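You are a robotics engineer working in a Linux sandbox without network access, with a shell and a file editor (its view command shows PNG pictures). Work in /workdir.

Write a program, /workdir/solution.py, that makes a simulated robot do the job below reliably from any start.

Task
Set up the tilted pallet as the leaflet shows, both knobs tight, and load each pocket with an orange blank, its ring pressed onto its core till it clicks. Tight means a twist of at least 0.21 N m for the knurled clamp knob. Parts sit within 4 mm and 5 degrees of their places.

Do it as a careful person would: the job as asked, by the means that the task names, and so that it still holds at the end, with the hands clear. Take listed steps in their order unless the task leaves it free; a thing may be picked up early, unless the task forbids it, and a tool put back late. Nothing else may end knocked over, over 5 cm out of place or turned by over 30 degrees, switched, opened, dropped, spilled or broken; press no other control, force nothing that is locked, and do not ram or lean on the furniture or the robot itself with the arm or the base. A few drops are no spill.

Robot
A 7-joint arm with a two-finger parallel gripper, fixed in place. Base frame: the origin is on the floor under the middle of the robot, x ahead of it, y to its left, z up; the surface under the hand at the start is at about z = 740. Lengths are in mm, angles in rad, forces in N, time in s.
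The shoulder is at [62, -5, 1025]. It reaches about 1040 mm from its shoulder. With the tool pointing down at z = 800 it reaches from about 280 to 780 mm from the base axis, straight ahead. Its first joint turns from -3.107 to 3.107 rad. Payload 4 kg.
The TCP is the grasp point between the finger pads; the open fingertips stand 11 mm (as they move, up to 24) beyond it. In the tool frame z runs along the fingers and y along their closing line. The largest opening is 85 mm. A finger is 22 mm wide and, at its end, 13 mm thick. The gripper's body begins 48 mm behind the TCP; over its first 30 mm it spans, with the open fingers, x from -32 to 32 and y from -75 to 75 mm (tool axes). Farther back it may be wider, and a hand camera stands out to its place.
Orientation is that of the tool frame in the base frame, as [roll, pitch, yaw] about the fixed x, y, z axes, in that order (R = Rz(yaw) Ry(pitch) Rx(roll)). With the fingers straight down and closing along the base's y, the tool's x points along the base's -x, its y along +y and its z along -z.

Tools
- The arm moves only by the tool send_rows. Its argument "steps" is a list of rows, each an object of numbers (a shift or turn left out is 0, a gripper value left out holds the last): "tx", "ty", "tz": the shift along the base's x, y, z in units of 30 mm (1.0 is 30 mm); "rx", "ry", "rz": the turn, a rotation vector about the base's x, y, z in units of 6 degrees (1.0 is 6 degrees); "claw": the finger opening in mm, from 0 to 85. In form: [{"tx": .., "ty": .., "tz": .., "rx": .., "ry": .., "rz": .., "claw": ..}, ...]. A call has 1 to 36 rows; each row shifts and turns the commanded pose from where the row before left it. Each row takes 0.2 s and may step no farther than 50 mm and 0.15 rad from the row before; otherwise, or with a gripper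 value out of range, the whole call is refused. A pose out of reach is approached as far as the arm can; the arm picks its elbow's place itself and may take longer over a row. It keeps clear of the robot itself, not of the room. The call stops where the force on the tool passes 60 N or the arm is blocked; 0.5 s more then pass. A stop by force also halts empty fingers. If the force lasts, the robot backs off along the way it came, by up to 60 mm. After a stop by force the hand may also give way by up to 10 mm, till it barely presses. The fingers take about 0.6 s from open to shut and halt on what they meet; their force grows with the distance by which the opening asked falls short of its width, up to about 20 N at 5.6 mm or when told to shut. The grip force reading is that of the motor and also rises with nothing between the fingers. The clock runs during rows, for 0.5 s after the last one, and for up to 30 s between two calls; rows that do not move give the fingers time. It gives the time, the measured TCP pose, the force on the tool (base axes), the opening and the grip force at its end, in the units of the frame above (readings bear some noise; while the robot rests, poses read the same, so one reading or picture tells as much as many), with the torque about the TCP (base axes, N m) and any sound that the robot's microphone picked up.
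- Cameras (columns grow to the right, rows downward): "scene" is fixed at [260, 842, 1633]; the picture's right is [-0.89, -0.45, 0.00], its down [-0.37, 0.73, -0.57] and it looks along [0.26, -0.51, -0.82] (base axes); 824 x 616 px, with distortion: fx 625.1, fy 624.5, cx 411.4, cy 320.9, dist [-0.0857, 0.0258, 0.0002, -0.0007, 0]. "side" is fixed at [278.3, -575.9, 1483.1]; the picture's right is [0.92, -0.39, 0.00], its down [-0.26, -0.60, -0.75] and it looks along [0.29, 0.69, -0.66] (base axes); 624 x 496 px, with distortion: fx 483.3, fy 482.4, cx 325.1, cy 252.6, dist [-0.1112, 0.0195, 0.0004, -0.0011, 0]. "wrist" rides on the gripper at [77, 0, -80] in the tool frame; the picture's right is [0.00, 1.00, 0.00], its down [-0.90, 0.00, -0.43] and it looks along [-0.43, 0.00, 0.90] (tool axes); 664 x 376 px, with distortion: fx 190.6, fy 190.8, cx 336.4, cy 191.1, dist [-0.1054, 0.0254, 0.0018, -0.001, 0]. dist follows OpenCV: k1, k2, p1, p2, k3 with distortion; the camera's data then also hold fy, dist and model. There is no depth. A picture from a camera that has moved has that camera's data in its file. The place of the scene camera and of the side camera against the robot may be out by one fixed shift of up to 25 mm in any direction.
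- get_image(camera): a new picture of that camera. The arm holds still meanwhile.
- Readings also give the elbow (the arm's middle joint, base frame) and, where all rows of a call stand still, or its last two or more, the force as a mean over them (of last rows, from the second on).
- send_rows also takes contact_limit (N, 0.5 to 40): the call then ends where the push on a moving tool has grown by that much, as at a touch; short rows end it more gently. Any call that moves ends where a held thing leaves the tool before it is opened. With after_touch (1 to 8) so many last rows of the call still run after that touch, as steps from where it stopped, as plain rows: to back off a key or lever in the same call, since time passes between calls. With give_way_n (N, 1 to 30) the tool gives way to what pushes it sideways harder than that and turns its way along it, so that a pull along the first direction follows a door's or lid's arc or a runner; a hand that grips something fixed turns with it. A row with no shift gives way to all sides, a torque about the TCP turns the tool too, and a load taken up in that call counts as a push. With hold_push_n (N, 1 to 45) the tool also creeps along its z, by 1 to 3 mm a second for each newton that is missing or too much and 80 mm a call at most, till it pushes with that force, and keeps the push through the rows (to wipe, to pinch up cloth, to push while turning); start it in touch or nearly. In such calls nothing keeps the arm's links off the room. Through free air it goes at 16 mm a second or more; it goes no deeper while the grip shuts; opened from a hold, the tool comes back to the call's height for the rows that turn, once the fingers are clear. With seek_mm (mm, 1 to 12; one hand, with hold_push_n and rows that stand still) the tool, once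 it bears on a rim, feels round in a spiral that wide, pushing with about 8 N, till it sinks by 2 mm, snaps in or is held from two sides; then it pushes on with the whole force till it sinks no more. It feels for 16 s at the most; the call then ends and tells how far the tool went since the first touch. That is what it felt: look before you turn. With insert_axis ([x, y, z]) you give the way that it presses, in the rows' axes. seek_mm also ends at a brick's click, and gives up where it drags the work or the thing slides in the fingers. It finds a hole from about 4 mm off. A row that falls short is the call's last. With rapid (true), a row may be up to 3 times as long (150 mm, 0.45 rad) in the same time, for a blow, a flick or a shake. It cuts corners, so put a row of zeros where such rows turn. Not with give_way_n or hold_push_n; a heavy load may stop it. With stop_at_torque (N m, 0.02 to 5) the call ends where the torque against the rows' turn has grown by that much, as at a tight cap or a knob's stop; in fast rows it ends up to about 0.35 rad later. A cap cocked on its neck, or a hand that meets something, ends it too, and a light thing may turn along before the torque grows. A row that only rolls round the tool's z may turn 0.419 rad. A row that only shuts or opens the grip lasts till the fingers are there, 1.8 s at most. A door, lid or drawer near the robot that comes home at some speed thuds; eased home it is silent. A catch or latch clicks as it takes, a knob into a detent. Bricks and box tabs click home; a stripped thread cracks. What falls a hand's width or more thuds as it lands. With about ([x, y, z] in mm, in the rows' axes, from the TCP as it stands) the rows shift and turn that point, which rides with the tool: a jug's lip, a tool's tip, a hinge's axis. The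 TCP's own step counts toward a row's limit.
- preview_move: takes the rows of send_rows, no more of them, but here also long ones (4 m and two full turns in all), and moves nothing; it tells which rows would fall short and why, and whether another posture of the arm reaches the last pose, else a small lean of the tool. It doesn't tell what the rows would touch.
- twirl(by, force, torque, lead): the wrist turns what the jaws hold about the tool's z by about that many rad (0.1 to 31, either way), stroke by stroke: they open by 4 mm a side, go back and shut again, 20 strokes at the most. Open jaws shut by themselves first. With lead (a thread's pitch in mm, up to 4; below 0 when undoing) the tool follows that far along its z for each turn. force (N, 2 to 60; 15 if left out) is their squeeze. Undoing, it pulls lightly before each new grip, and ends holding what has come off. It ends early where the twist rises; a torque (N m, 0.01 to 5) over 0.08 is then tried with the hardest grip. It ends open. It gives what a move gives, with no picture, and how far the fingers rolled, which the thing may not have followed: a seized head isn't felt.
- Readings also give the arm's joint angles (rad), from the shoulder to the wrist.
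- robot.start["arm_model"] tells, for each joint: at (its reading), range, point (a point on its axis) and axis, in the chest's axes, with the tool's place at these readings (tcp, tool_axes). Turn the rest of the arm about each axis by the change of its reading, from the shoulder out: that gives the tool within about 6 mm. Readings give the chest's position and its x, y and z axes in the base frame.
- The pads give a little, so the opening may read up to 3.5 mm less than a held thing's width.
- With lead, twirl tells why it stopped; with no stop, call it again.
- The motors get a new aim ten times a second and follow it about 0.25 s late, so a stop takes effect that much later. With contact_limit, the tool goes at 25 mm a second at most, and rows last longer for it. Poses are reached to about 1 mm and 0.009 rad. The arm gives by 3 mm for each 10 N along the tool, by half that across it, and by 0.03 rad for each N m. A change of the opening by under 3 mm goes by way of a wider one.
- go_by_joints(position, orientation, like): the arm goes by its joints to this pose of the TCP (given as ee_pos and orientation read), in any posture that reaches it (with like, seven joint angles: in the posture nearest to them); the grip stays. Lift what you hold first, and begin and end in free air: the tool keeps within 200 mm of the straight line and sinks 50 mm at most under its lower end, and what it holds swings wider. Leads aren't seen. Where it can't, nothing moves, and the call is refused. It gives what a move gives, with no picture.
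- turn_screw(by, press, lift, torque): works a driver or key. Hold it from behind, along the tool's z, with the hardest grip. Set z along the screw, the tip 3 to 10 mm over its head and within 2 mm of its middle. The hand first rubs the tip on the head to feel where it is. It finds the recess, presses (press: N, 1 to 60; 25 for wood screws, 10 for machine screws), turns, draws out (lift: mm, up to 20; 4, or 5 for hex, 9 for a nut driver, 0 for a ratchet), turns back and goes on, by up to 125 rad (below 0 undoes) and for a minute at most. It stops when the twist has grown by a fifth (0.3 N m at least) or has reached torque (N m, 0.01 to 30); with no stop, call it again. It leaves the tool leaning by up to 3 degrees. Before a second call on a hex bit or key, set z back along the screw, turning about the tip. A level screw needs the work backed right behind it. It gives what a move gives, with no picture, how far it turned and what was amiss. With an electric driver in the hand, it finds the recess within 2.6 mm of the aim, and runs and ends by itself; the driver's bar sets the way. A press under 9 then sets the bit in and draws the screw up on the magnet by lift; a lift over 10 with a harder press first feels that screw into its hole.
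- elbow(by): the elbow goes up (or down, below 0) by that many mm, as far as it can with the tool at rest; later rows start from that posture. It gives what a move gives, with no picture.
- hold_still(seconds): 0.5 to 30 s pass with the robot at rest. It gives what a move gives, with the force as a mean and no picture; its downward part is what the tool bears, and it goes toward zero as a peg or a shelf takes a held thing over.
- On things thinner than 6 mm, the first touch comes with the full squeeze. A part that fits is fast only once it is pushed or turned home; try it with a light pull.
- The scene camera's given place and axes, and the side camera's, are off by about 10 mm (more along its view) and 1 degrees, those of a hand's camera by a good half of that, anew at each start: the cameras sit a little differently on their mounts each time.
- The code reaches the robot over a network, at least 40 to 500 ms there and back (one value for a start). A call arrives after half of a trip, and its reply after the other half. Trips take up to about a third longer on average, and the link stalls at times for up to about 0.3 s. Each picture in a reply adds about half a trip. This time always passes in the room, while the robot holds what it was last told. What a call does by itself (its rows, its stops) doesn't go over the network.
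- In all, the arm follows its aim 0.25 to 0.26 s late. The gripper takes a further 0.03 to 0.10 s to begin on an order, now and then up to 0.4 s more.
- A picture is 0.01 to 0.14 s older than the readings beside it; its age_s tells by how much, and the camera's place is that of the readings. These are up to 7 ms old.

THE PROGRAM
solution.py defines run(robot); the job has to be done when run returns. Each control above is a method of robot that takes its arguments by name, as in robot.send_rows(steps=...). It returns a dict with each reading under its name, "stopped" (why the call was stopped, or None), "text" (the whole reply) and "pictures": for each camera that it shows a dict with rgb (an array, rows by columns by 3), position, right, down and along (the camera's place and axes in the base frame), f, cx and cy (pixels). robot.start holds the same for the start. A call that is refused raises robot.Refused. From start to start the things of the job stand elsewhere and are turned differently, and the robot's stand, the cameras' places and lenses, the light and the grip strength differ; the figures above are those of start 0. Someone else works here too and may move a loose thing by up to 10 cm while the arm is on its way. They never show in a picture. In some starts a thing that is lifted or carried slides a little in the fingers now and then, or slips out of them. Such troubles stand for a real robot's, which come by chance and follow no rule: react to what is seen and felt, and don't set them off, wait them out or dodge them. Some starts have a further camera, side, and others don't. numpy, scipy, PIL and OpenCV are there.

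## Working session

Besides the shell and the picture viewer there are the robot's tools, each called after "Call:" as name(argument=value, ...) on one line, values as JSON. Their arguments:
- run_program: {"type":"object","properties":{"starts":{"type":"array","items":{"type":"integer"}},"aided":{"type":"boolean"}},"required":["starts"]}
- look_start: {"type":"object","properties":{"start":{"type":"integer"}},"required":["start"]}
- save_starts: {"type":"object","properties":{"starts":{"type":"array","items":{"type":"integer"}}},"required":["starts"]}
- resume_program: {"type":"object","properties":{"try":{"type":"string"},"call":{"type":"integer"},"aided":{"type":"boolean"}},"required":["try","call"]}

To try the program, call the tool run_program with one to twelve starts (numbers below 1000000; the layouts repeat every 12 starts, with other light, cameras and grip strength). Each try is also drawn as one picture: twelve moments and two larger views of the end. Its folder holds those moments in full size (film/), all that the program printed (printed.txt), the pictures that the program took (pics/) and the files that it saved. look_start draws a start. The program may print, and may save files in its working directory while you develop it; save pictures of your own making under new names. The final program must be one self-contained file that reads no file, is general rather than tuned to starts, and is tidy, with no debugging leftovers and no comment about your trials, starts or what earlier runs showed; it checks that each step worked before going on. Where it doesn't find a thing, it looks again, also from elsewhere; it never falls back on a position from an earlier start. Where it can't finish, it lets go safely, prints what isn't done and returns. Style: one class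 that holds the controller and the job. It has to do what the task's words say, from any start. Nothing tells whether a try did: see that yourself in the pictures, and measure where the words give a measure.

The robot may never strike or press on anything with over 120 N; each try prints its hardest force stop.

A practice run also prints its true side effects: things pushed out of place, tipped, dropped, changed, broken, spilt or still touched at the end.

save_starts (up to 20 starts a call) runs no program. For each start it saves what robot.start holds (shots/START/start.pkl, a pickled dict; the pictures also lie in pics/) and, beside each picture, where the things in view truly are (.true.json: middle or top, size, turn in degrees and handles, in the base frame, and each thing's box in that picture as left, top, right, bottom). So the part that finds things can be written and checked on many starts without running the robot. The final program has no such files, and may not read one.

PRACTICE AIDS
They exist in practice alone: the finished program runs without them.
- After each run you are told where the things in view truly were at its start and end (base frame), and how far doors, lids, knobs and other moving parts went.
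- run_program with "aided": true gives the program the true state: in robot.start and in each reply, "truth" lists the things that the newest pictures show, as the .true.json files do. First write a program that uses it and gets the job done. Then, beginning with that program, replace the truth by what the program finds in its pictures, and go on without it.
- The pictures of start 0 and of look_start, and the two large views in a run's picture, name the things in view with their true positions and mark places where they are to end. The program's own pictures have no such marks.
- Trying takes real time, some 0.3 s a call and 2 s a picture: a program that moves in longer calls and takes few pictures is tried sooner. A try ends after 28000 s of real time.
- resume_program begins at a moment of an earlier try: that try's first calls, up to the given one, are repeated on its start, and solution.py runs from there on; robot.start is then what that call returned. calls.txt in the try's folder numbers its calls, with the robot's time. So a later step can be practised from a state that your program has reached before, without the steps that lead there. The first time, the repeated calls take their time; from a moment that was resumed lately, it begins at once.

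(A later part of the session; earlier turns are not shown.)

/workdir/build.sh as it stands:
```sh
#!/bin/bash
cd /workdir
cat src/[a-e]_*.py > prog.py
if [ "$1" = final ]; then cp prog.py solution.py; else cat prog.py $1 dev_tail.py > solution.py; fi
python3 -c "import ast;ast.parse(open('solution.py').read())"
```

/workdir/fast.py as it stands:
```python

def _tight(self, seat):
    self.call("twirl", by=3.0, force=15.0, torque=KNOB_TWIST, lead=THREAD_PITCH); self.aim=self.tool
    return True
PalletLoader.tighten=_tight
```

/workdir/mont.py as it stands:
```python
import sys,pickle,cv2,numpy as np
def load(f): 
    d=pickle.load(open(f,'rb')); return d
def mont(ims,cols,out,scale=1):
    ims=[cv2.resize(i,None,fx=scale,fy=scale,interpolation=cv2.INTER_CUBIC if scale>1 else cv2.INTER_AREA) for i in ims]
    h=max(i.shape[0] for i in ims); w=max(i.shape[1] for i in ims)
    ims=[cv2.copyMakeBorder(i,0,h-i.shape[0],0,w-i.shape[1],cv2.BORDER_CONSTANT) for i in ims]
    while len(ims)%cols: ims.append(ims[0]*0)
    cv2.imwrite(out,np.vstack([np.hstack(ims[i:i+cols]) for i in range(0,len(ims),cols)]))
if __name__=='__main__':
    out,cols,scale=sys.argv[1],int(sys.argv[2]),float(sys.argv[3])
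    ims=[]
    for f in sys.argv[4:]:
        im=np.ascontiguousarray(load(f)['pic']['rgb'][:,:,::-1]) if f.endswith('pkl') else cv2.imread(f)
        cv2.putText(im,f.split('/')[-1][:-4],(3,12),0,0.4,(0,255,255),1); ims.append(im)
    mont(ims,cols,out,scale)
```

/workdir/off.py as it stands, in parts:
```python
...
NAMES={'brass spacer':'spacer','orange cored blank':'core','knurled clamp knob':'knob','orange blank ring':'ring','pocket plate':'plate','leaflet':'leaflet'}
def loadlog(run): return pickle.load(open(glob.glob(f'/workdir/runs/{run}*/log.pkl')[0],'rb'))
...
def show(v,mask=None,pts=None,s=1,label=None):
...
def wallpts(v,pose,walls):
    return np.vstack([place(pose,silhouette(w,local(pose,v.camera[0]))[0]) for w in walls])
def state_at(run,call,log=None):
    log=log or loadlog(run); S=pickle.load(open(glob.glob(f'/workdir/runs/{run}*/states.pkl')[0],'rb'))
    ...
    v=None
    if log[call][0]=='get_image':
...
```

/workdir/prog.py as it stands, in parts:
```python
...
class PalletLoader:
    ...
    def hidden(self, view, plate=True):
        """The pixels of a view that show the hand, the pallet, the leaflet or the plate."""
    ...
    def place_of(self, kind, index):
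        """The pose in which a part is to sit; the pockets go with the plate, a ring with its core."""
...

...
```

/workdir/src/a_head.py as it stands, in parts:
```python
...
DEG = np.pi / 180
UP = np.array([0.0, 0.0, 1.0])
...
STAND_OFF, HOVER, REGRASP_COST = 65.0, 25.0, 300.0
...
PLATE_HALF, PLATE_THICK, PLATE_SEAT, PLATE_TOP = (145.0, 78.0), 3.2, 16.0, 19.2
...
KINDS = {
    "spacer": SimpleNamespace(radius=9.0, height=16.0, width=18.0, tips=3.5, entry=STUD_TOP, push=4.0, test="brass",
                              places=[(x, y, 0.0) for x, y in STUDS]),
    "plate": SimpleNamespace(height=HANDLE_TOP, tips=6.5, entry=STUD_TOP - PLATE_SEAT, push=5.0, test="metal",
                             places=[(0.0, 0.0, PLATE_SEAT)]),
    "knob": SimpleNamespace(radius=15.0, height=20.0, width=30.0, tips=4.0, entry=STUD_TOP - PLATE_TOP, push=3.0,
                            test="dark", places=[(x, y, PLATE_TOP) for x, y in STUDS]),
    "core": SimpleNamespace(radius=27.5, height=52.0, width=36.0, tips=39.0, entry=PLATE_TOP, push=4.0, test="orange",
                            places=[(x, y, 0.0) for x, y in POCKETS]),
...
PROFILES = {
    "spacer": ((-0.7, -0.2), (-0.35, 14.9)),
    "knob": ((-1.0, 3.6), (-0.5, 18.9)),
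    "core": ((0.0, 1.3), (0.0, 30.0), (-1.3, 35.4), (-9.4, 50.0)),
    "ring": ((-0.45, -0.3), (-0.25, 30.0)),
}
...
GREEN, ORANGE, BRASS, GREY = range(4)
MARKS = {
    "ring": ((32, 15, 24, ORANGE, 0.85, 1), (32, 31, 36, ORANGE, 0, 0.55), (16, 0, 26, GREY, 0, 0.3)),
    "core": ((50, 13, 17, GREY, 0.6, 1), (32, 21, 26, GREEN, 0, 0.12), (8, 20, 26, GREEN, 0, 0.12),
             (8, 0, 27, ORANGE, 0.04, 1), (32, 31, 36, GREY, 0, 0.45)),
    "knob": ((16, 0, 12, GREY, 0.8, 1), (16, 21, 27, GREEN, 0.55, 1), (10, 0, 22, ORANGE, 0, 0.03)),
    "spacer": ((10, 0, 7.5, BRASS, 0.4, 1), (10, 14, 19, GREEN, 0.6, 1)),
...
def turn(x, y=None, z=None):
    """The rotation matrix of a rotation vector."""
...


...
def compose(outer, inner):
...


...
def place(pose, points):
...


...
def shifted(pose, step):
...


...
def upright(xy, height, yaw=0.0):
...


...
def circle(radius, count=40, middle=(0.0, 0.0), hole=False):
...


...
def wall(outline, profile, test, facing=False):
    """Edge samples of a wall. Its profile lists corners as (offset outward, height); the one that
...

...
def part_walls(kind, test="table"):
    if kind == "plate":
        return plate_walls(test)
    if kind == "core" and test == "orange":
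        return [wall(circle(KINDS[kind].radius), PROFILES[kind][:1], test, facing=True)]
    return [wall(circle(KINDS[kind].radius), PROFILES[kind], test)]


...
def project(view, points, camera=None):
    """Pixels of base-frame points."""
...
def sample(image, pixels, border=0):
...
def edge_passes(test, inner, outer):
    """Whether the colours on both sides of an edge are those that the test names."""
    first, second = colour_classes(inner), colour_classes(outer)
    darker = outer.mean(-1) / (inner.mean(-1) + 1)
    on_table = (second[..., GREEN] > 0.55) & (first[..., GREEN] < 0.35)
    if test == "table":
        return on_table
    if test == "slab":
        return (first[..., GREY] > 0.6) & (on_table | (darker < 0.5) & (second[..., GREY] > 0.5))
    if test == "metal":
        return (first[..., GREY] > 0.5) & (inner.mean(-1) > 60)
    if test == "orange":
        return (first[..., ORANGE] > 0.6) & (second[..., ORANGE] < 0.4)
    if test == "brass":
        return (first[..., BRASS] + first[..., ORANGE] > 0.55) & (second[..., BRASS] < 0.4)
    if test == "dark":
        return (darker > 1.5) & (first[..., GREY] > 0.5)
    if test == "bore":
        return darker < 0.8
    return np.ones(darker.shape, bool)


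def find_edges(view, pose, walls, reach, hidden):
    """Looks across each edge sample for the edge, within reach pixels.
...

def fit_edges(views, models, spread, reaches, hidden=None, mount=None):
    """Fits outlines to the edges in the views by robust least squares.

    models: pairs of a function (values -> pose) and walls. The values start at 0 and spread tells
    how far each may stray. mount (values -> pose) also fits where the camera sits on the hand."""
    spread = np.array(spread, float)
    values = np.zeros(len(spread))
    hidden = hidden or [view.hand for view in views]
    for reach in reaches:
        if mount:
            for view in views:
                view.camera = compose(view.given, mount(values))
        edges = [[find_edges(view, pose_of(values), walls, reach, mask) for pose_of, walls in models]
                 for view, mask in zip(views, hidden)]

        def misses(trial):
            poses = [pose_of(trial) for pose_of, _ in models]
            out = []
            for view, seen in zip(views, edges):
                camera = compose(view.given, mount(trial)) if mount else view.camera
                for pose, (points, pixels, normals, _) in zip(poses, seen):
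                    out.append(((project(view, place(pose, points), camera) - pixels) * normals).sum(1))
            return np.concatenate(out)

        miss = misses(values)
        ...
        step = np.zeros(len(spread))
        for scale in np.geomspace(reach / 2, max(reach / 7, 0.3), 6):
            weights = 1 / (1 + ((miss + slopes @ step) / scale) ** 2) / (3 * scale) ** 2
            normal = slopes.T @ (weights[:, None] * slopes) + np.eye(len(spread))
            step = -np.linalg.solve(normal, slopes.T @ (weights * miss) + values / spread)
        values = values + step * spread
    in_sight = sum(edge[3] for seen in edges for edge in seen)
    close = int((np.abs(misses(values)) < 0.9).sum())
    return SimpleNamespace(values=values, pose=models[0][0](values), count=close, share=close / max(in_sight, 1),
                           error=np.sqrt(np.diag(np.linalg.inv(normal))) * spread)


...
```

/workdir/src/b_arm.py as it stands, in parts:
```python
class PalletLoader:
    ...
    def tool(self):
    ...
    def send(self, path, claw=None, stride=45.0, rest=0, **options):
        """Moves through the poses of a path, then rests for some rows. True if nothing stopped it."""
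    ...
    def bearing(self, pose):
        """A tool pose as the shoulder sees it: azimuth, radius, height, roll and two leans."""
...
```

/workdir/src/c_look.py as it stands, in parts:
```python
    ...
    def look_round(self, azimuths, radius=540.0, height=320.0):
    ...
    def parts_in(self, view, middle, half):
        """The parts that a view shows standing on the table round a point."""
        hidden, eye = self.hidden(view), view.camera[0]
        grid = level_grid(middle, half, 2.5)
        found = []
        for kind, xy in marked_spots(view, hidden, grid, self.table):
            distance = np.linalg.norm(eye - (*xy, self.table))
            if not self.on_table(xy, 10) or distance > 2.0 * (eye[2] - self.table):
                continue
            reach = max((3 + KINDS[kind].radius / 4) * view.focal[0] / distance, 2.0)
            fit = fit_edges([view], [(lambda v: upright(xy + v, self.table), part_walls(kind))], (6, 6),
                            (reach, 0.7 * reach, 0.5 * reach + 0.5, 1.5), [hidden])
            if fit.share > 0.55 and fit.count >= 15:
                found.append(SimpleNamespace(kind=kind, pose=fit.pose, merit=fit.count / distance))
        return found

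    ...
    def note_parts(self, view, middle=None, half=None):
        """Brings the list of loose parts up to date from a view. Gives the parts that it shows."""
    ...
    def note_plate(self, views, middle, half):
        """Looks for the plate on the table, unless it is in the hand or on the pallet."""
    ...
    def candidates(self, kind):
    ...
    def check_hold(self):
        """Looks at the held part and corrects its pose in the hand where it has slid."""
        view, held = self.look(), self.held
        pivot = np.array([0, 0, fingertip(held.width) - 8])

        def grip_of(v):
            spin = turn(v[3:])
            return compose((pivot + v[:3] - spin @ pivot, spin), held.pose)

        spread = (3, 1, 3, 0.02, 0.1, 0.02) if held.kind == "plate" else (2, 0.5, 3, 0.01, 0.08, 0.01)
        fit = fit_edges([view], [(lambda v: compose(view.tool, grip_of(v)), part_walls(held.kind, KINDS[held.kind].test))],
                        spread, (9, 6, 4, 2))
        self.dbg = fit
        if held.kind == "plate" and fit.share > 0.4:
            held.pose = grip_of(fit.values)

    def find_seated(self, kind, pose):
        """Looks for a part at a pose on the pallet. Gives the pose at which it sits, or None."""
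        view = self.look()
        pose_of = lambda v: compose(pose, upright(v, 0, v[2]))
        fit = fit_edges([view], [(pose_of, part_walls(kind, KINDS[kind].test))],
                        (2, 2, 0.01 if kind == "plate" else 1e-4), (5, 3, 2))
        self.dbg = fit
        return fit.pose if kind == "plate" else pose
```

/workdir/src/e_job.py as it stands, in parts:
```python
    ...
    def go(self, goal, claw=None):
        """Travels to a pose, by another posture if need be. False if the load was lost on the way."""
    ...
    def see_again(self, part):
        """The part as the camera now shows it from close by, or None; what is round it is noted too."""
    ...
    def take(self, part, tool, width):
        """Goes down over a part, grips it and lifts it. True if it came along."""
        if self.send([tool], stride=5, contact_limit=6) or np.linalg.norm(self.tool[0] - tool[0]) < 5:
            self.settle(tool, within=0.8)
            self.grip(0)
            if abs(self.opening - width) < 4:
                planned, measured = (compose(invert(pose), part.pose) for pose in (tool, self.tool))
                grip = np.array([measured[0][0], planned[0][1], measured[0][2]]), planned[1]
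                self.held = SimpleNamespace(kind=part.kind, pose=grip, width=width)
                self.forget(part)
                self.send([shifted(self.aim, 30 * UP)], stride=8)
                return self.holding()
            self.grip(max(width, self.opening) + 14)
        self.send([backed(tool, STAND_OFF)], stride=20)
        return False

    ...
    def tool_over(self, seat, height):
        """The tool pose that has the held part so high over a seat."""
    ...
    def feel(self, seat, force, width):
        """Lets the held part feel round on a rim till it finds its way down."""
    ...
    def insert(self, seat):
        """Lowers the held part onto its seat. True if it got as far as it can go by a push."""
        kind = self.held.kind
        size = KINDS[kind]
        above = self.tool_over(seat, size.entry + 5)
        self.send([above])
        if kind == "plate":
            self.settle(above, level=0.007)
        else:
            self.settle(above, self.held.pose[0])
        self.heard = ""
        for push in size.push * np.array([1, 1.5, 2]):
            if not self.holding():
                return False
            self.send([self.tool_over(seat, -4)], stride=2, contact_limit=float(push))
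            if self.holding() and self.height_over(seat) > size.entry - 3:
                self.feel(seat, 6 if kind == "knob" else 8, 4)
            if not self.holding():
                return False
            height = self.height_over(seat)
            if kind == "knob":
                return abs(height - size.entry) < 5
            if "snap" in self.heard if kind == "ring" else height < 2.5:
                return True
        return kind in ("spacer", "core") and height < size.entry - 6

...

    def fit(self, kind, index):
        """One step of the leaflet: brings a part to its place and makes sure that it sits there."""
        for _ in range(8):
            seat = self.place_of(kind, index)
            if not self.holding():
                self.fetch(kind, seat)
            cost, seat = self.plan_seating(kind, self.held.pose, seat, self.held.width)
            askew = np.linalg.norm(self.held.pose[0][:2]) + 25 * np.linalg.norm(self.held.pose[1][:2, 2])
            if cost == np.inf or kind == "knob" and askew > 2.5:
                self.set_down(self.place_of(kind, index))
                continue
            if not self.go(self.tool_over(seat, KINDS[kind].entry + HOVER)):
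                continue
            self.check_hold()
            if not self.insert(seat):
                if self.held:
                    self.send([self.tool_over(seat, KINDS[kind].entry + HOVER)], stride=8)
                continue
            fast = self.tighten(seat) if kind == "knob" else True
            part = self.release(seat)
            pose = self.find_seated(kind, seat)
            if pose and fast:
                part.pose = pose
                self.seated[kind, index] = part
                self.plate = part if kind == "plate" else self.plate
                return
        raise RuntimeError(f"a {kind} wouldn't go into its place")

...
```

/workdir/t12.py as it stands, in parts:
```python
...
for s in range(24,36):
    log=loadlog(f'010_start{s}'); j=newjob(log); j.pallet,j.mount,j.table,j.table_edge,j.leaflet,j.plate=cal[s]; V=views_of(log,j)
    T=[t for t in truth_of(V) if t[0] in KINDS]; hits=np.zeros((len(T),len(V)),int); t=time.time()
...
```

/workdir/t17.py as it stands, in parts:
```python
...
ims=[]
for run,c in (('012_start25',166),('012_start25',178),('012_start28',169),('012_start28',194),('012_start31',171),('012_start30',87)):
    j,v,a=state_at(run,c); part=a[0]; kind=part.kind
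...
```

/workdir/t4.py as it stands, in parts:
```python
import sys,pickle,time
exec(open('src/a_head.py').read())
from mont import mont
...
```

View /workdir/v/m.png

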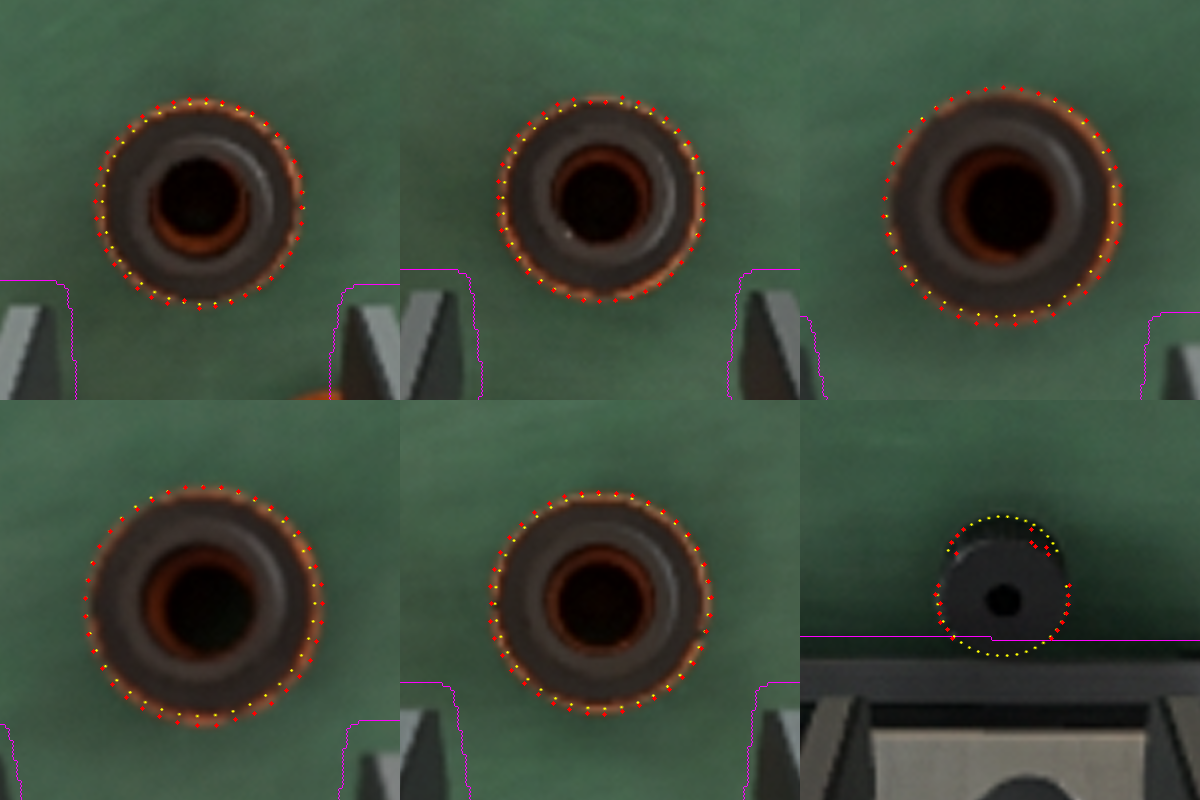

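```bash
cd /workdir && python3 - <<'E'
import re
p='src/a_head.py'; s=open(p).read()
s=s.replace('''    if test == "orange":
        return (first[..., ORANGE] > 0.6) & (second[..., ORANGE] < 0.4)
    if test == "brass":
        return (first[..., BRASS] + first[..., ORANGE] > 0.55) & (second[..., BRASS] < 0.4)
    if test == "dark":
        return (darker > 1.5) & (first[..., GREY] > 0.5)
    if test == "bore":
        return darker < 0.8
    return np.ones(darker.shape, bool)
''','''    if test == "brass":
        return (first[..., BRASS] + first[..., ORANGE] > 0.55) & (second[..., BRASS] < 0.4)
    orange = (first[..., ORANGE] > 0.6) & (second[..., ORANGE] < 0.4)
    dark = (darker > 1.5) & (first[..., GREEN] < 0.5)
    return {"orange": orange, "dark": dark & (first[..., GREY] > 0.5), "either": orange | dark}[test]
''')
s=s.replace('''    if kind == "core" and test == "orange":
        return [wall(circle(KINDS[kind].radius), PROFILES[kind][:1], test, facing=True)]
''','')
s=s.replace('''entry=PLATE_TOP, push=4.0, test="orange"''','''entry=PLATE_TOP, push=4.0, test="either"''')
s=s.replace('''def fit_edges(views, models, spread, reaches, hidden=None, mount=None):''','''def fit_edges(views, models, spread, reaches, hidden=None, mount=None, blur=1e-3):''')
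s=s.replace('''    how far each may stray. mount (values -> pose) also fits where the camera sits on the hand."""
    spread = np.array(spread, float)
''','''    how far each may stray. mount (values -> pose) also fits where the camera sits on the hand.
    blur tells by how many pixels the edges may all lie farther out or in."""
    spread = np.r_[spread, blur]
''')
s=s.replace("            return np.concatenate(out)\n","            return np.concatenate(out) + trial[-1]\n")
s=s.replace('''    return SimpleNamespace(values=values, pose=models[0][0](values), count=close, share=close / max(in_sight, 1),
                           error=np.sqrt(np.diag(np.linalg.inv(normal))) * spread)''','''    return SimpleNamespace(values=values[:-1], pose=models[0][0](values), count=close, share=close / max(in_sight, 1))''')
open(p,'w').write(s)
p='src/c_look.py'; s=open(p).read()
s=s.replace('''upright(xy + v, self.table), part_walls(kind))], (6, 6),
                            (reach, 0.7 * reach, 0.5 * reach + 0.5, 1.5), [hidden])
            if fit.share > 0.55 and fit.count >= 15:''','''upright(xy + v[:2], self.table), part_walls(kind))], (6, 6),
                            (reach, 0.7 * reach, 0.5 * reach + 0.5, 1.8), [hidden], blur=0.3)
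            expected = any(np.linalg.norm(part.pose[0] - fit.pose[0]) < 5 for part in self.candidates(kind))
            if fit.share > (0.35 if expected else 0.55) and fit.count >= (10 if expected else 15):''')
s=s.replace("spin = turn(v[3:])","spin = turn(v[3:6])").replace("spread, (9, 6, 4, 2))","spread, (9, 6, 4, 2), blur=0.3)")
s=s.replace("(5, 3, 2))\n        self.dbg","(5, 3, 2), blur=0.3)\n        self.dbg")
open(p,'w').write(s)
E
./build.sh fast.py; cat > t18.py <<'E'
from off import *
import os
runs=[os.path.basename(d) for d in sorted(glob.glob('/workdir/runs/'+sys.argv[1]+'*'))]
res={}
for run in runs:
    log=loadlog(run); S=pickle.load(open(f'/workdir/runs/{run}/states.pkl','rb'))
    for n,name,a,_ in S:
        if name not in sys.argv[2].split(',') or log[n][0]!='get_image': continue
        j,v,a=state_at(run,n,log); j.look=lambda v=v:v
        def near(kind,p):
            T=[np.array(t['centre']) for t in v.truth or [] if NAMES.get(t['name'])==kind]
            return min(T,key=lambda c:np.linalg.norm(c-p)) if T else np.full(3,np.nan)
        if name=='see_again':
            kind=a[0].kind
            if kind=='plate': continue
            s=j.see_again(a[0])
            if s is None: print('MISS',run,n,kind); continue
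            res.setdefault((name,kind),[]).append(np.r_[(s.pose[0]-near(kind,s.pose[0]))[:2],0,1,1])
        elif name=='check_hold':
            kind=j.held.kind; old=j.held.pose; j.check_hold(); f=j.dbg
            c0=place(compose(v.tool,old),(0,0,KINDS[kind].height/2)); c=place(f.pose,(0,0,KINDS[kind].height/2)); t=near(kind,c)
            res.setdefault((name,kind),[]).append(np.r_[(c-t)@v.tool[1],f.share,f.count,(c0-t)@v.tool[1],f.values[4]/DEG])
        else:
            kind=a[0]; j.find_seated(*a); f=j.dbg; c=place(f.pose,(0,0,KINDS[kind].height/2)); t=near(kind,c)
            res.setdefault((name,kind),[]).append(np.r_[(c-t)@j.pallet[1],f.share,f.count,f.values[:2]])
for k,r in res.items():
    r=np.array(r); print(k,len(r)); print('   mean',np.nanmean(r,0),'\n   std ',np.nanstd(r,0),'\n   min ',np.nanmin(r,0),'\n   max ',np.nanmax(r,0))
E
python3 t18.py '01[12]' see_again,check_hold,find_seated
```

```text
MISS 012_start25 198 core
('see_again', 'spacer') 14
   mean [-0.18  0.05  0.    1.    1.  ] 
   std  [0.3  0.51 0.   0.   0.  ] 
   min  [-0.94 -0.68  0.    1.    1.  ] 
   max  [0.29 1.08 0.   1.   1.  ]
('check_hold', 'spacer') 14
   mean [ 0.01 -0.23 -0.25  1.   22.79 -0.12 -0.14  0.28  0.53] 
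   std  [0.74 0.33 0.47 0.01 0.86 0.67 0.23 0.58 0.59] 
   min  [-1.34 -0.66 -1.32  0.96 21.   -1.79 -0.64 -0.54 -0.24] 
   max  [ 1.49  0.52  0.4   1.   24.    0.98  0.29  2.04  1.86]
('find_seated', 'spacer') 14
   mean [-0.22 -0.16  0.5   0.74 29.43 -0.3  -0.09] 
   std  [0.44 0.46 0.39 0.04 1.72 0.51 0.6 ] 
   min  [-0.82 -0.84 -0.33  0.65 26.   -1.58 -1.  ] 
   max  [ 0.74  0.69  1.11  0.82 33.    0.5   0.99]
('check_hold', 'plate') 7
   mean [ -0.24  -0.17  -1.18   0.91 110.57  -0.52  -0.12  -0.31  -0.09] 
   std  [ 0.61  0.29  0.52  0.04 17.26  0.6   0.59  0.49  0.16] 
   min  [-1.28 -0.55 -2.17  0.82 83.   -1.62 -1.29 -0.88 -0.38] 
   max  [  0.43   0.28  -0.37   0.96 141.     0.09   0.63   0.44   0.06]
('find_seated', 'plate') 7
   mean [ -0.04  -0.72   0.19   0.95 143.57   0.04  -0.1 ] 
   std  [ 0.4   0.36  0.34  0.04 27.69  0.48  0.25] 
   min  [-0.67 -1.34 -0.36  0.87 86.   -0.65 -0.46] 
   max  [  0.52  -0.37   0.75   0.99 170.     0.95   0.2 ]
('see_again', 'knob') 15
   mean [-0.05  0.26  0.    1.    1.  ] 
   std  [1.36 0.47 0.   0.   0.  ] 
   min  [-0.89 -0.6   0.    1.    1.  ] 
   max  [4.89 1.07 0.   1.   1.  ]
('check_hold', 'knob') 14
   mean [ 0.06 -0.14 -0.19  0.82 21.64  0.09 -0.06  0.41  0.32] 
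   std  [0.56 0.33 0.4  0.12 2.99 0.54 0.3  0.45 0.44] 
   min  [-0.94 -0.56 -1.24  0.65 17.   -0.92 -0.64 -0.39 -0.38] 
   max  [ 0.98  0.46  0.4   1.   26.    0.92  0.43  1.04  1.19]
('find_seated', 'knob') 14
   mean [-0.98  1.85 -6.21  0.59 23.5   1.17  1.59] 
   std  [0.73 1.23 2.59 0.18 7.12 1.1  1.11] 
   min  [-2.1  -0.94 -7.76  0.42 17.   -0.83 -0.54] 
   max  [ 0.13  3.19  0.12  1.   40.    2.76  2.86]
('see_again', 'core') 44
   mean [-0.16  0.08  0.    1.    1.  ] 
   std  [0.46 0.72 0.   0.   0.  ] 
   min  [-1.08 -1.81  0.    1.    1.  ] 
   max  [0.78 1.19 0.   1.   1.  ]
('check_hold', 'core') 35
   mean [-0.39 -0.18  0.23  0.91 25.74 -0.24 -0.1  -0.07 -0.63] 
   std  [0.84 0.3  0.63 0.11 3.38 0.9  0.35 0.79 1.11] 
   min  [-4.06 -1.   -0.88  0.69 20.   -2.67 -1.41 -3.87 -4.15] 
   max  [ 0.91  0.6   2.26  1.   32.    1.83  0.69  0.95  1.56]
('find_seated', 'core') 35
   mean [-0.4  -0.06  0.37  0.67 26.8  -0.32  0.41] 
   std  [0.53 0.48 0.45 0.1  3.96 0.8  0.6 ] 
   min  [-2.16 -1.01 -0.46  0.45 18.   -2.36 -1.09] 
   max  [ 0.51  1.12  1.38  0.82 33.    1.15  1.49]
('see_again', 'ring') 36
   mean [ 0.1  -0.06  0.    1.    1.  ] 
   std  [0.41 0.44 0.   0.   0.  ] 
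   min  [-0.59 -1.03  0.    1.    1.  ] 
   max  [0.84 0.89 0.   1.   1.  ]
('check_hold', 'ring') 35
   mean [ 0.18 -0.06 -0.32  0.92 27.09  0.24 -0.02 -0.14 -0.54] 
   std  [0.51 0.29 0.49 0.08 3.31 0.67 0.27 0.73 0.88] 
   min  [-0.89 -0.62 -1.19  0.65 17.   -0.72 -0.67 -3.36 -2.43] 
   max  [ 1.18  0.52  0.7   1.   30.    1.84  0.65  1.07  0.89]
('find_seated', 'ring') 35
   mean [-0.2   0.53  0.84  0.64 25.46 -0.09  0.13] 
   std  [0.52 0.38 0.38 0.12 4.6  0.65 0.58] 
   min  [-1.56 -0.63  0.02  0.47 19.   -1.44 -1.35] 
   max  [ 0.81  1.08  1.62  1.   40.    1.51  1.27]
```

```bash
cd /workdir && python3 - <<'E'
p='src/a_head.py'; s=open(p).read()
s=s.replace('''    if test == "table":
        return on_table
''','''    if test == "table":
        return on_table | (second[..., GREEN] > 0.55) & (darker > 1.5) & (inner.mean(-1) < 25)
''')
open(p,'w').write(s)
E
./build.sh fast.py; cat > t19.py <<'E'
from off import *
import os
ims=[]
def crop(v,pose,kind,test,mid,lab,hid=None):
    hid=v.hand if hid is None else hid
    im=show(v,hid,wallpts(v,pose,part_walls(kind)),s=3)
    e=find_edges(v,pose,part_walls(kind,test),3,hid)
    for p in e[1]: cv2.circle(im,(int((p[0]+.5)*3),int((p[1]+.5)*3)),2,(0,0,255),-1)
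    m=(project(v,mid)*3).astype(int); y0,x0=np.clip(m[1]-200,0,376*3-400),max(m[0]-200,0)
    im=im[y0:y0+400,x0:x0+400].copy(); cv2.putText(im,lab,(3,14),0,0.45,(0,255,255),1); ims.append(im)
j,v,a=state_at('012_start30',87); j.look=lambda:v; s=j.see_again(a[0]); print(s.pose[0]); crop(v,s.pose,'knob','table',s.pose[0],'knob',j.hidden(v))
for run in [os.path.basename(d) for d in sorted(glob.glob('/workdir/runs/01[12]*'))]:
    log=loadlog(run); S=pickle.load(open(f'/workdir/runs/{run}/states.pkl','rb'))
    for n,name,a,_ in S:
        if name not in('check_hold','find_seated'): continue
        j,v,a=state_at(run,n,log); j.look=lambda v=v:v
        kind=j.held.kind if j.held else a[0]
        if kind!='core': continue
        getattr(j,name)(*a); f=j.dbg; c=place(f.pose,(0,0,26))
        t=min([np.array(t['centre']) for t in v.truth if NAMES.get(t['name'])==kind],key=lambda t:np.linalg.norm(t-c))
        if np.linalg.norm(c-t)>2.0:
            print(run,n,name,(c-t)@v.tool[1],f.values,f.share,[x['tilt'] for x in v.truth if x['centre']==list(t)]); crop(v,f.pose,kind,'either',c,f'{run} {n} {name}')
mont(ims[:6],3,'v/m.png')
E
python3 t19.py
```

```text
[447.46 295.49 739.77]
012_start28 207 check_hold [-4.06 -0.56  0.89] [-1.34  0.04  2.05 -0.   -0.01 -0.  ] 1.0 [17]
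012_start28 214 find_seated [ 0.16 -2.17 -1.25] [-0.89  0.94 -0.  ] 0.45 [17]
012_start31 182 check_hold [-1.74 -0.52  2.26] [-0.95 -0.16  2.62  0.   -0.01  0.  ] 1.0 [17]
```

View /workdir/v/m.png

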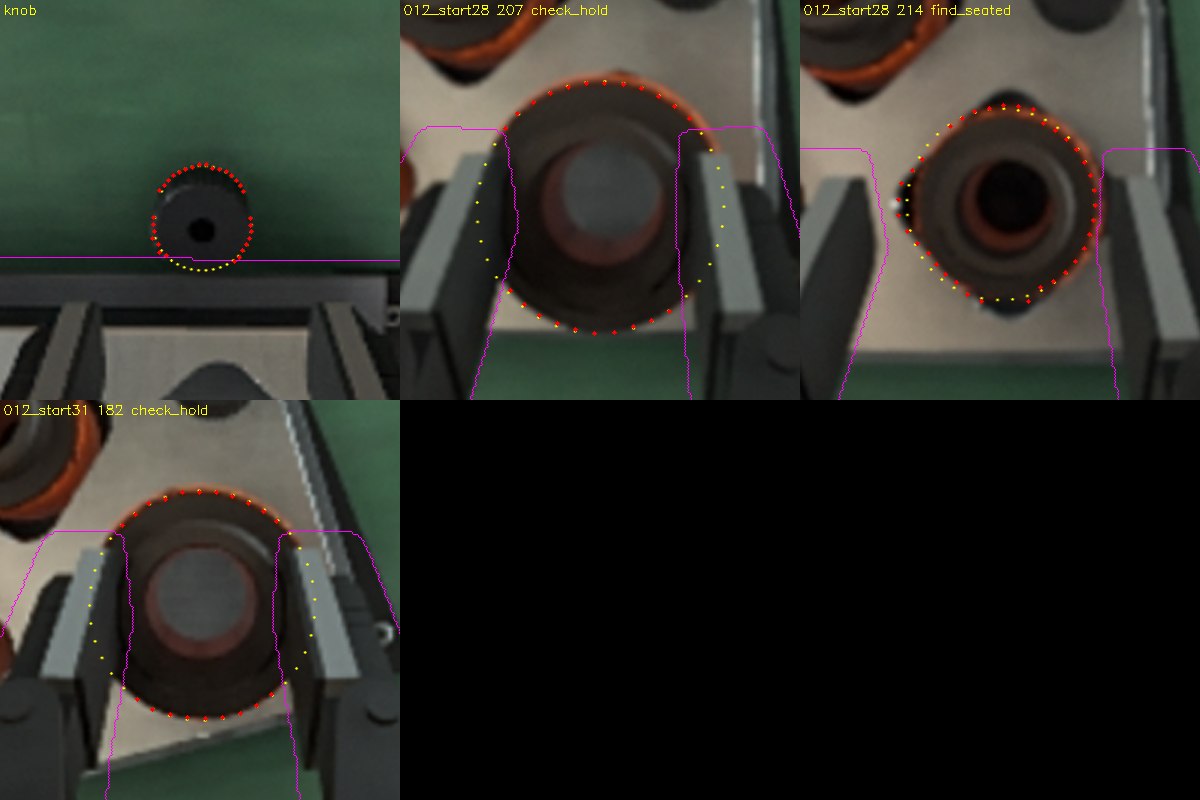

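```bash
cd /workdir && python3 - <<'E'
p='src/a_head.py'; s=open(p).read()
s=s.replace('''    orange = (first[..., ORANGE] > 0.6) & (second[..., ORANGE] < 0.4)
    dark = (darker > 1.5) & (first[..., GREEN] < 0.5)
    return {"orange": orange, "dark": dark & (first[..., GREY] > 0.5), "either": orange | dark}[test]
''','''    if test == "dark":
        return (darker > 1.5) & (first[..., GREY] > 0.5)
    orange_or_dark = (first[..., ORANGE] > 0.6) | (test == "either") & (darker > 1.5) & (first[..., GREEN] < 0.5)
    return orange_or_dark & (second[..., ORANGE] < 0.4)
''')
open(p,'w').write(s)
E
./build.sh fast.py; python3 t19.py; python3 t18.py '01[12]' see_again,check_hold,find_seated | grep -A4 -E "core|MISS|see_again', 'knob"; sed -i 's/,p.dbg,/,/' t12.py; python3 t12.py
```

```text
[447.46 295.49 739.77]
012_start28 207 check_hold [-3.98 -0.54  0.86] [-1.28  0.05  2.01 -0.   -0.01 -0.  ] 0.9090909090909091 [17]
012_start31 182 check_hold [-1.74 -0.52  2.26] [-0.95 -0.16  2.62  0.   -0.01  0.  ] 1.0 [17]
MISS 012_start25 198 core
('see_again', 'spacer') 14
   mean [-0.18  0.05  0.    1.    1.  ] 
   std  [0.3  0.51 0.   0.   0.  ] 
   min  [-0.94 -0.68  0.    1.    1.  ] 
--
('see_again', 'knob') 15
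   mean [-0.36  0.32  0.    1.    1.  ] 
   std  [0.32 0.44 0.   0.   0.  ] 
   min  [-0.85 -0.43  0.    1.    1.  ] 
   max  [0.17 1.14 0.   1.   1.  ]
--
('see_again', 'core') 44
   mean [-0.16  0.08  0.    1.    1.  ] 
   std  [0.46 0.72 0.   0.   0.  ] 
   min  [-1.08 -1.81  0.    1.    1.  ] 
   max  [0.78 1.19 0.   1.   1.  ]
('check_hold', 'core') 35
   mean [-0.39 -0.18  0.23  0.91 25.69 -0.24 -0.1  -0.07 -0.63] 
   std  [0.83 0.3  0.63 0.11 3.45 0.9  0.35 0.79 1.11] 
   min  [-3.98 -1.   -0.89  0.69 20.   -2.67 -1.41 -3.87 -4.15] 
   max  [ 0.91  0.6   2.26  1.   32.    1.83  0.69  0.95  1.56]
('find_seated', 'core') 35
   mean [-0.35 -0.03  0.37  0.67 26.94 -0.26  0.41] 
   std  [0.43 0.47 0.45 0.1  3.86 0.84 0.6 ] 
   min  [-1.54 -0.95 -0.46  0.42 17.   -2.36 -1.09] 
   max  [ 0.51  1.05  1.38  0.82 33.    1.25  1.49]Traceback (most recent call last):
  File "/workdir/t12.py", line 7, in <module>
    for p in j.parts_in(v,v.camera[0],1.7*(v.camera[0][2]-740)):
             ~~~~~~~~~~^^^^^^^^^^^^^^^^^^^^^^^^^^^^^^^^^^^^^^^^
  File "/workdir/prog.py", line 758, in parts_in
    hidden, eye = self.hidden(view), view.camera[0]
                  ~~~~~~~~~~~^^^^^^
  File "/workdir/prog.py", line 729, in hidden
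    clouds += [place(self.plate.pose, corners(PLATE_HALF, (0, PLATE_THICK))),
                     ^^^^^^^^^^^^^^^
AttributeError: 'tuple' object has no attribute 'pose'
```

```bash
cd /workdir && sed -i 's/=cal\[s\]; V=/=cal[s]; j.plate=j.plate and SimpleNamespace(kind="plate",pose=j.plate); V=/' t12.py; python3 t12.py; cat > t20.py <<'E'
from off import *
import os
for run in [os.path.basename(d) for d in sorted(glob.glob('/workdir/runs/'+sys.argv[1]+'*'))]:
    log=loadlog(run); S=pickle.load(open(f'/workdir/runs/{run}/states.pkl','rb')); out=[]
    for n,name,a,_ in S:
        if name!='check_hold': continue
        j,v,a=state_at(run,n,log); j.look=lambda v=v:v; kind=j.held.kind; old=compose(v.tool,j.held.pose)
        j.check_hold(); f=j.dbg; c=place(f.pose,(0,0,KINDS[kind].height/2))
        t=min([t for t in v.truth if NAMES.get(t['name'])==kind],key=lambda t:np.linalg.norm(t['centre']-c))
        tl=lambda p:np.arccos(p[1][2,2])/DEG
        if abs(f.values[4])>1.5*DEG or abs(tl(old)-t['tilt'])>1.5: out.append('%s %.1f %.1f %.1f true %s'%(kind,f.values[4]/DEG,tl(old),tl(f.pose),t['tilt']))
    print(run,out)
print(t)
E
python3 t20.py '01[12]'
```

```text
24 15 0.8s survey misses [('plate', array([624., 567.]), np.int64(0)), ('knob', array([463., 290.]), np.int64(3))] dups 0
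25 15 0.9s survey misses [('plate', array([101., 613.]), np.int64(0)), ('core', array([558., -50.]), np.int64(0))] dups 0
26 15 0.8s survey misses [('plate', array([543., 538.]), np.int64(0)), ('spacer', array([473., -31.]), np.int64(4)), ('knob', array([425., 360.]), np.int64(1))] dups 0
  FALSE 27 2 core [651.82 279.21 740.  ] 5 [505.08 217.85]
27 15 0.8s survey misses [('plate', array([139., 651.]), np.int64(0))] dups 0
28 15 0.8s survey misses [('plate', array([148., 733.]), np.int64(0))] dups 0
29 15 0.8s survey misses [('plate', array([ 31., 681.]), np.int64(0))] dups 0
  FALSE 30 2 spacer [742.04 338.23 740.  ] 6 [ 94.6  230.97]
  FALSE 30 2 spacer [742.36 339.12 740.  ] 7 [ 94.22 231.01]
  FALSE 30 8 spacer [741.64 339.4  740.  ] 7 [ 48.66 268.5 ]
30 15 0.8s survey misses [('plate', array([598., 574.]), np.int64(0)), ('spacer', array([ 400., -121.]), np.int64(3)), ('core', array([562., -48.]), np.int64(2)), ('knob', array([448., 295.]), np.int64(3)), ('knob', array([426., 350.]), np.int64(2))] dups 0
31 15 0.8s survey misses [('plate', array([189., 655.]), np.int64(0)), ('spacer', array([450., 337.]), np.int64(2))] dups 0
32 15 0.7s survey misses [('plate', array([576., 240.]), np.int64(0)), ('ring', array([ 380., -379.]), np.int64(1))] dups 0
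33 15 0.8s survey misses [('plate', array([239., 643.]), np.int64(0))] dups 0
  FALSE 34 2 core [663.85 327.22 740.  ] 6 [505.67 199.64]
34 15 0.7s survey misses [('plate', array([243., 742.]), np.int64(0))] dups 0
35 15 0.7s survey misses [('plate', array([ 60., 769.]), np.int64(0))] dups 0
spacer 114 [0.93 1.62 3.48]
011_start24 ['core -4.1 17.1 13.2 true 13', 'ring -2.1 17.2 15.1 true 17']
012_start25 ['core -3.9 17.4 13.6 true 14', 'ring -0.8 17.4 16.6 true 19']
012_start26 ['knob 1.2 17.4 18.4 true 19', 'core -2.7 17.1 15.3 true 16', 'core -2.9 17.4 14.6 true 15']
012_start27 []
012_start28 ['ring -2.4 17.2 15.0 true 17', 'ring -2.3 17.2 14.9 true 17', 'ring -1.9 17.2 15.4 true 17', 'ring -1.6 17.0 15.4 true 17']
012_start30 ['spacer 1.7 17.4 19.1 true 17', 'core 1.6 16.8 18.3 true 17']
012_start31 ['spacer 1.9 17.3 19.1 true 17']
{'name': 'orange blank ring', 'centre': [524.0, 312.0, 860.0], 'size': [55.0, 55.0, 32.0], 'yaw': -176.0, 'tilt': 17, 'foot_top_z': [834.0, 887.0]}Traceback (most recent call last):
  File "/workdir/t12.py", line 12, in <module>
    for k,e in err.items(): print(k,len(e),np.percentile(e,[50,90,99]))
                                           ~~~~~~~~~~~~~^^^^^^^^^^^^^^
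    return _quantile_unchecked(
        a, q, axis, out, overwrite_input, method, keepdims, weights)
    return _ureduce(a,
                    func=_quantile_ureduce_func,
    ...<5 lines>...
                    overwrite_input=overwrite_input,
                    method=method)
    r = func(a, **kwargs)
    result = _quantile(arr,
                       quantiles=q,
    ...<2 lines>...
                       out=out,
                       weights=wgt)
    slices_having_nans = np.isnan(arr[-1, ...])
                                  ~~~^^^^^^^^^
IndexError: index -1 is out of bounds for axis 0 with size 0
```

```bash
cd /workdir && python3 - <<'E'
p='src/c_look.py'; s=open(p).read()
s=s.replace('''        if held.kind == "plate" and fit.share > 0.4:
            held.pose = grip_of(fit.values)''','''        if fit.share > 0.45 and fit.count >= 10:
            held.pose = grip_of(fit.values)''')
s=s.replace('''        self.dbg = fit
        return fit.pose if kind == "plate" else pose''','''        self.dbg = fit
        if kind == "plate":
            return fit.pose if fit.share > 0.6 else None
        return pose if fit.share > 0.25 and shows_marks(view, kind, pose) else None''')
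open(p,'w').write(s)
p='src/a_head.py'; s=open(p).read()
s+='''

def shows_marks(view, kind, pose):
    """Whether a view shows a part's own colours where a pose puts them."""
    for height, inner, outer, colour, least, _ in MARKS[kind]:
        if least and colour != GREEN:
            points = np.vstack([np.c_[circle(radius)[0], np.full(40, height)] for radius in np.linspace(inner, outer, 8)])
            seen = sample(view.classes * ~view.hand[..., None], project(view, place(pose, points))[None])[0]
            if seen[:, colour].sum() <= 0.6 * least * seen.sum():
                return False
    return True
'''
open(p,'w').write(s)
p='src/e_job.py'; s=open(p).read()
s=s.replace('''            if not self.go(self.tool_over(seat, KINDS[kind].entry + HOVER)):
                continue
''','''            if not self.go(self.tool_over(seat, KINDS[kind].entry + HOVER)):
                self.recover(kind)
                continue
''')
s=s.replace('''stride=8)
                continue
            fast''','''stride=8)
                else:
                    self.recover(kind)
                continue
            fast''')
s=s.replace('''    def fit(self, kind, index):''','''    def recover(self, kind):
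        azimuth, radius = self.bearing(self.tool)[:2]
        self.send([shifted(self.aim, 60 * UP)], claw=85)
        for height in (220, 320):
            view, = self.look_round([azimuth], radius, height)
            self.note_plate([view], view.camera[0], 500)
            self.note_parts(view)

    def fit(self, kind, index):''')
s=s.replace('''self.feel(seat, 6 if kind == "knob" else 8, 4)''','''self.feel(seat, 6 if kind == "knob" else 8, 6 if kind == "core" else 4)''')
open(p,'w').write(s)
E
./build.sh; cat > t21.py <<'E'
from off import *
import os
bad=0;tot=0;neg=0
for run in [os.path.basename(d) for d in sorted(glob.glob('/workdir/runs/'+sys.argv[1]+'*'))]:
    log=loadlog(run); S=pickle.load(open(f'/workdir/runs/{run}/states.pkl','rb'))
    for n,name,a,_ in S:
        if name!='find_seated': continue
        j,v,a=state_at(run,n,log); j.look=lambda v=v:v; tot+=1
        if not j.find_seated(*a): print('FN',run,n,a[0],j.dbg.share)
        kind=a[0]
        for i in range(len(KINDS[kind].places)):
            if (kind,i) not in j.seated and np.linalg.norm(j.place_of(kind,i)[0]-a[1][0])>20:
                neg+=1
                if j.find_seated(kind,j.place_of(kind,i)): print('FP',run,n,kind,i,j.dbg.share,j.dbg.count)
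print(tot,neg)
E
python3 t21.py '01[12]'
```

```text
105 154
```

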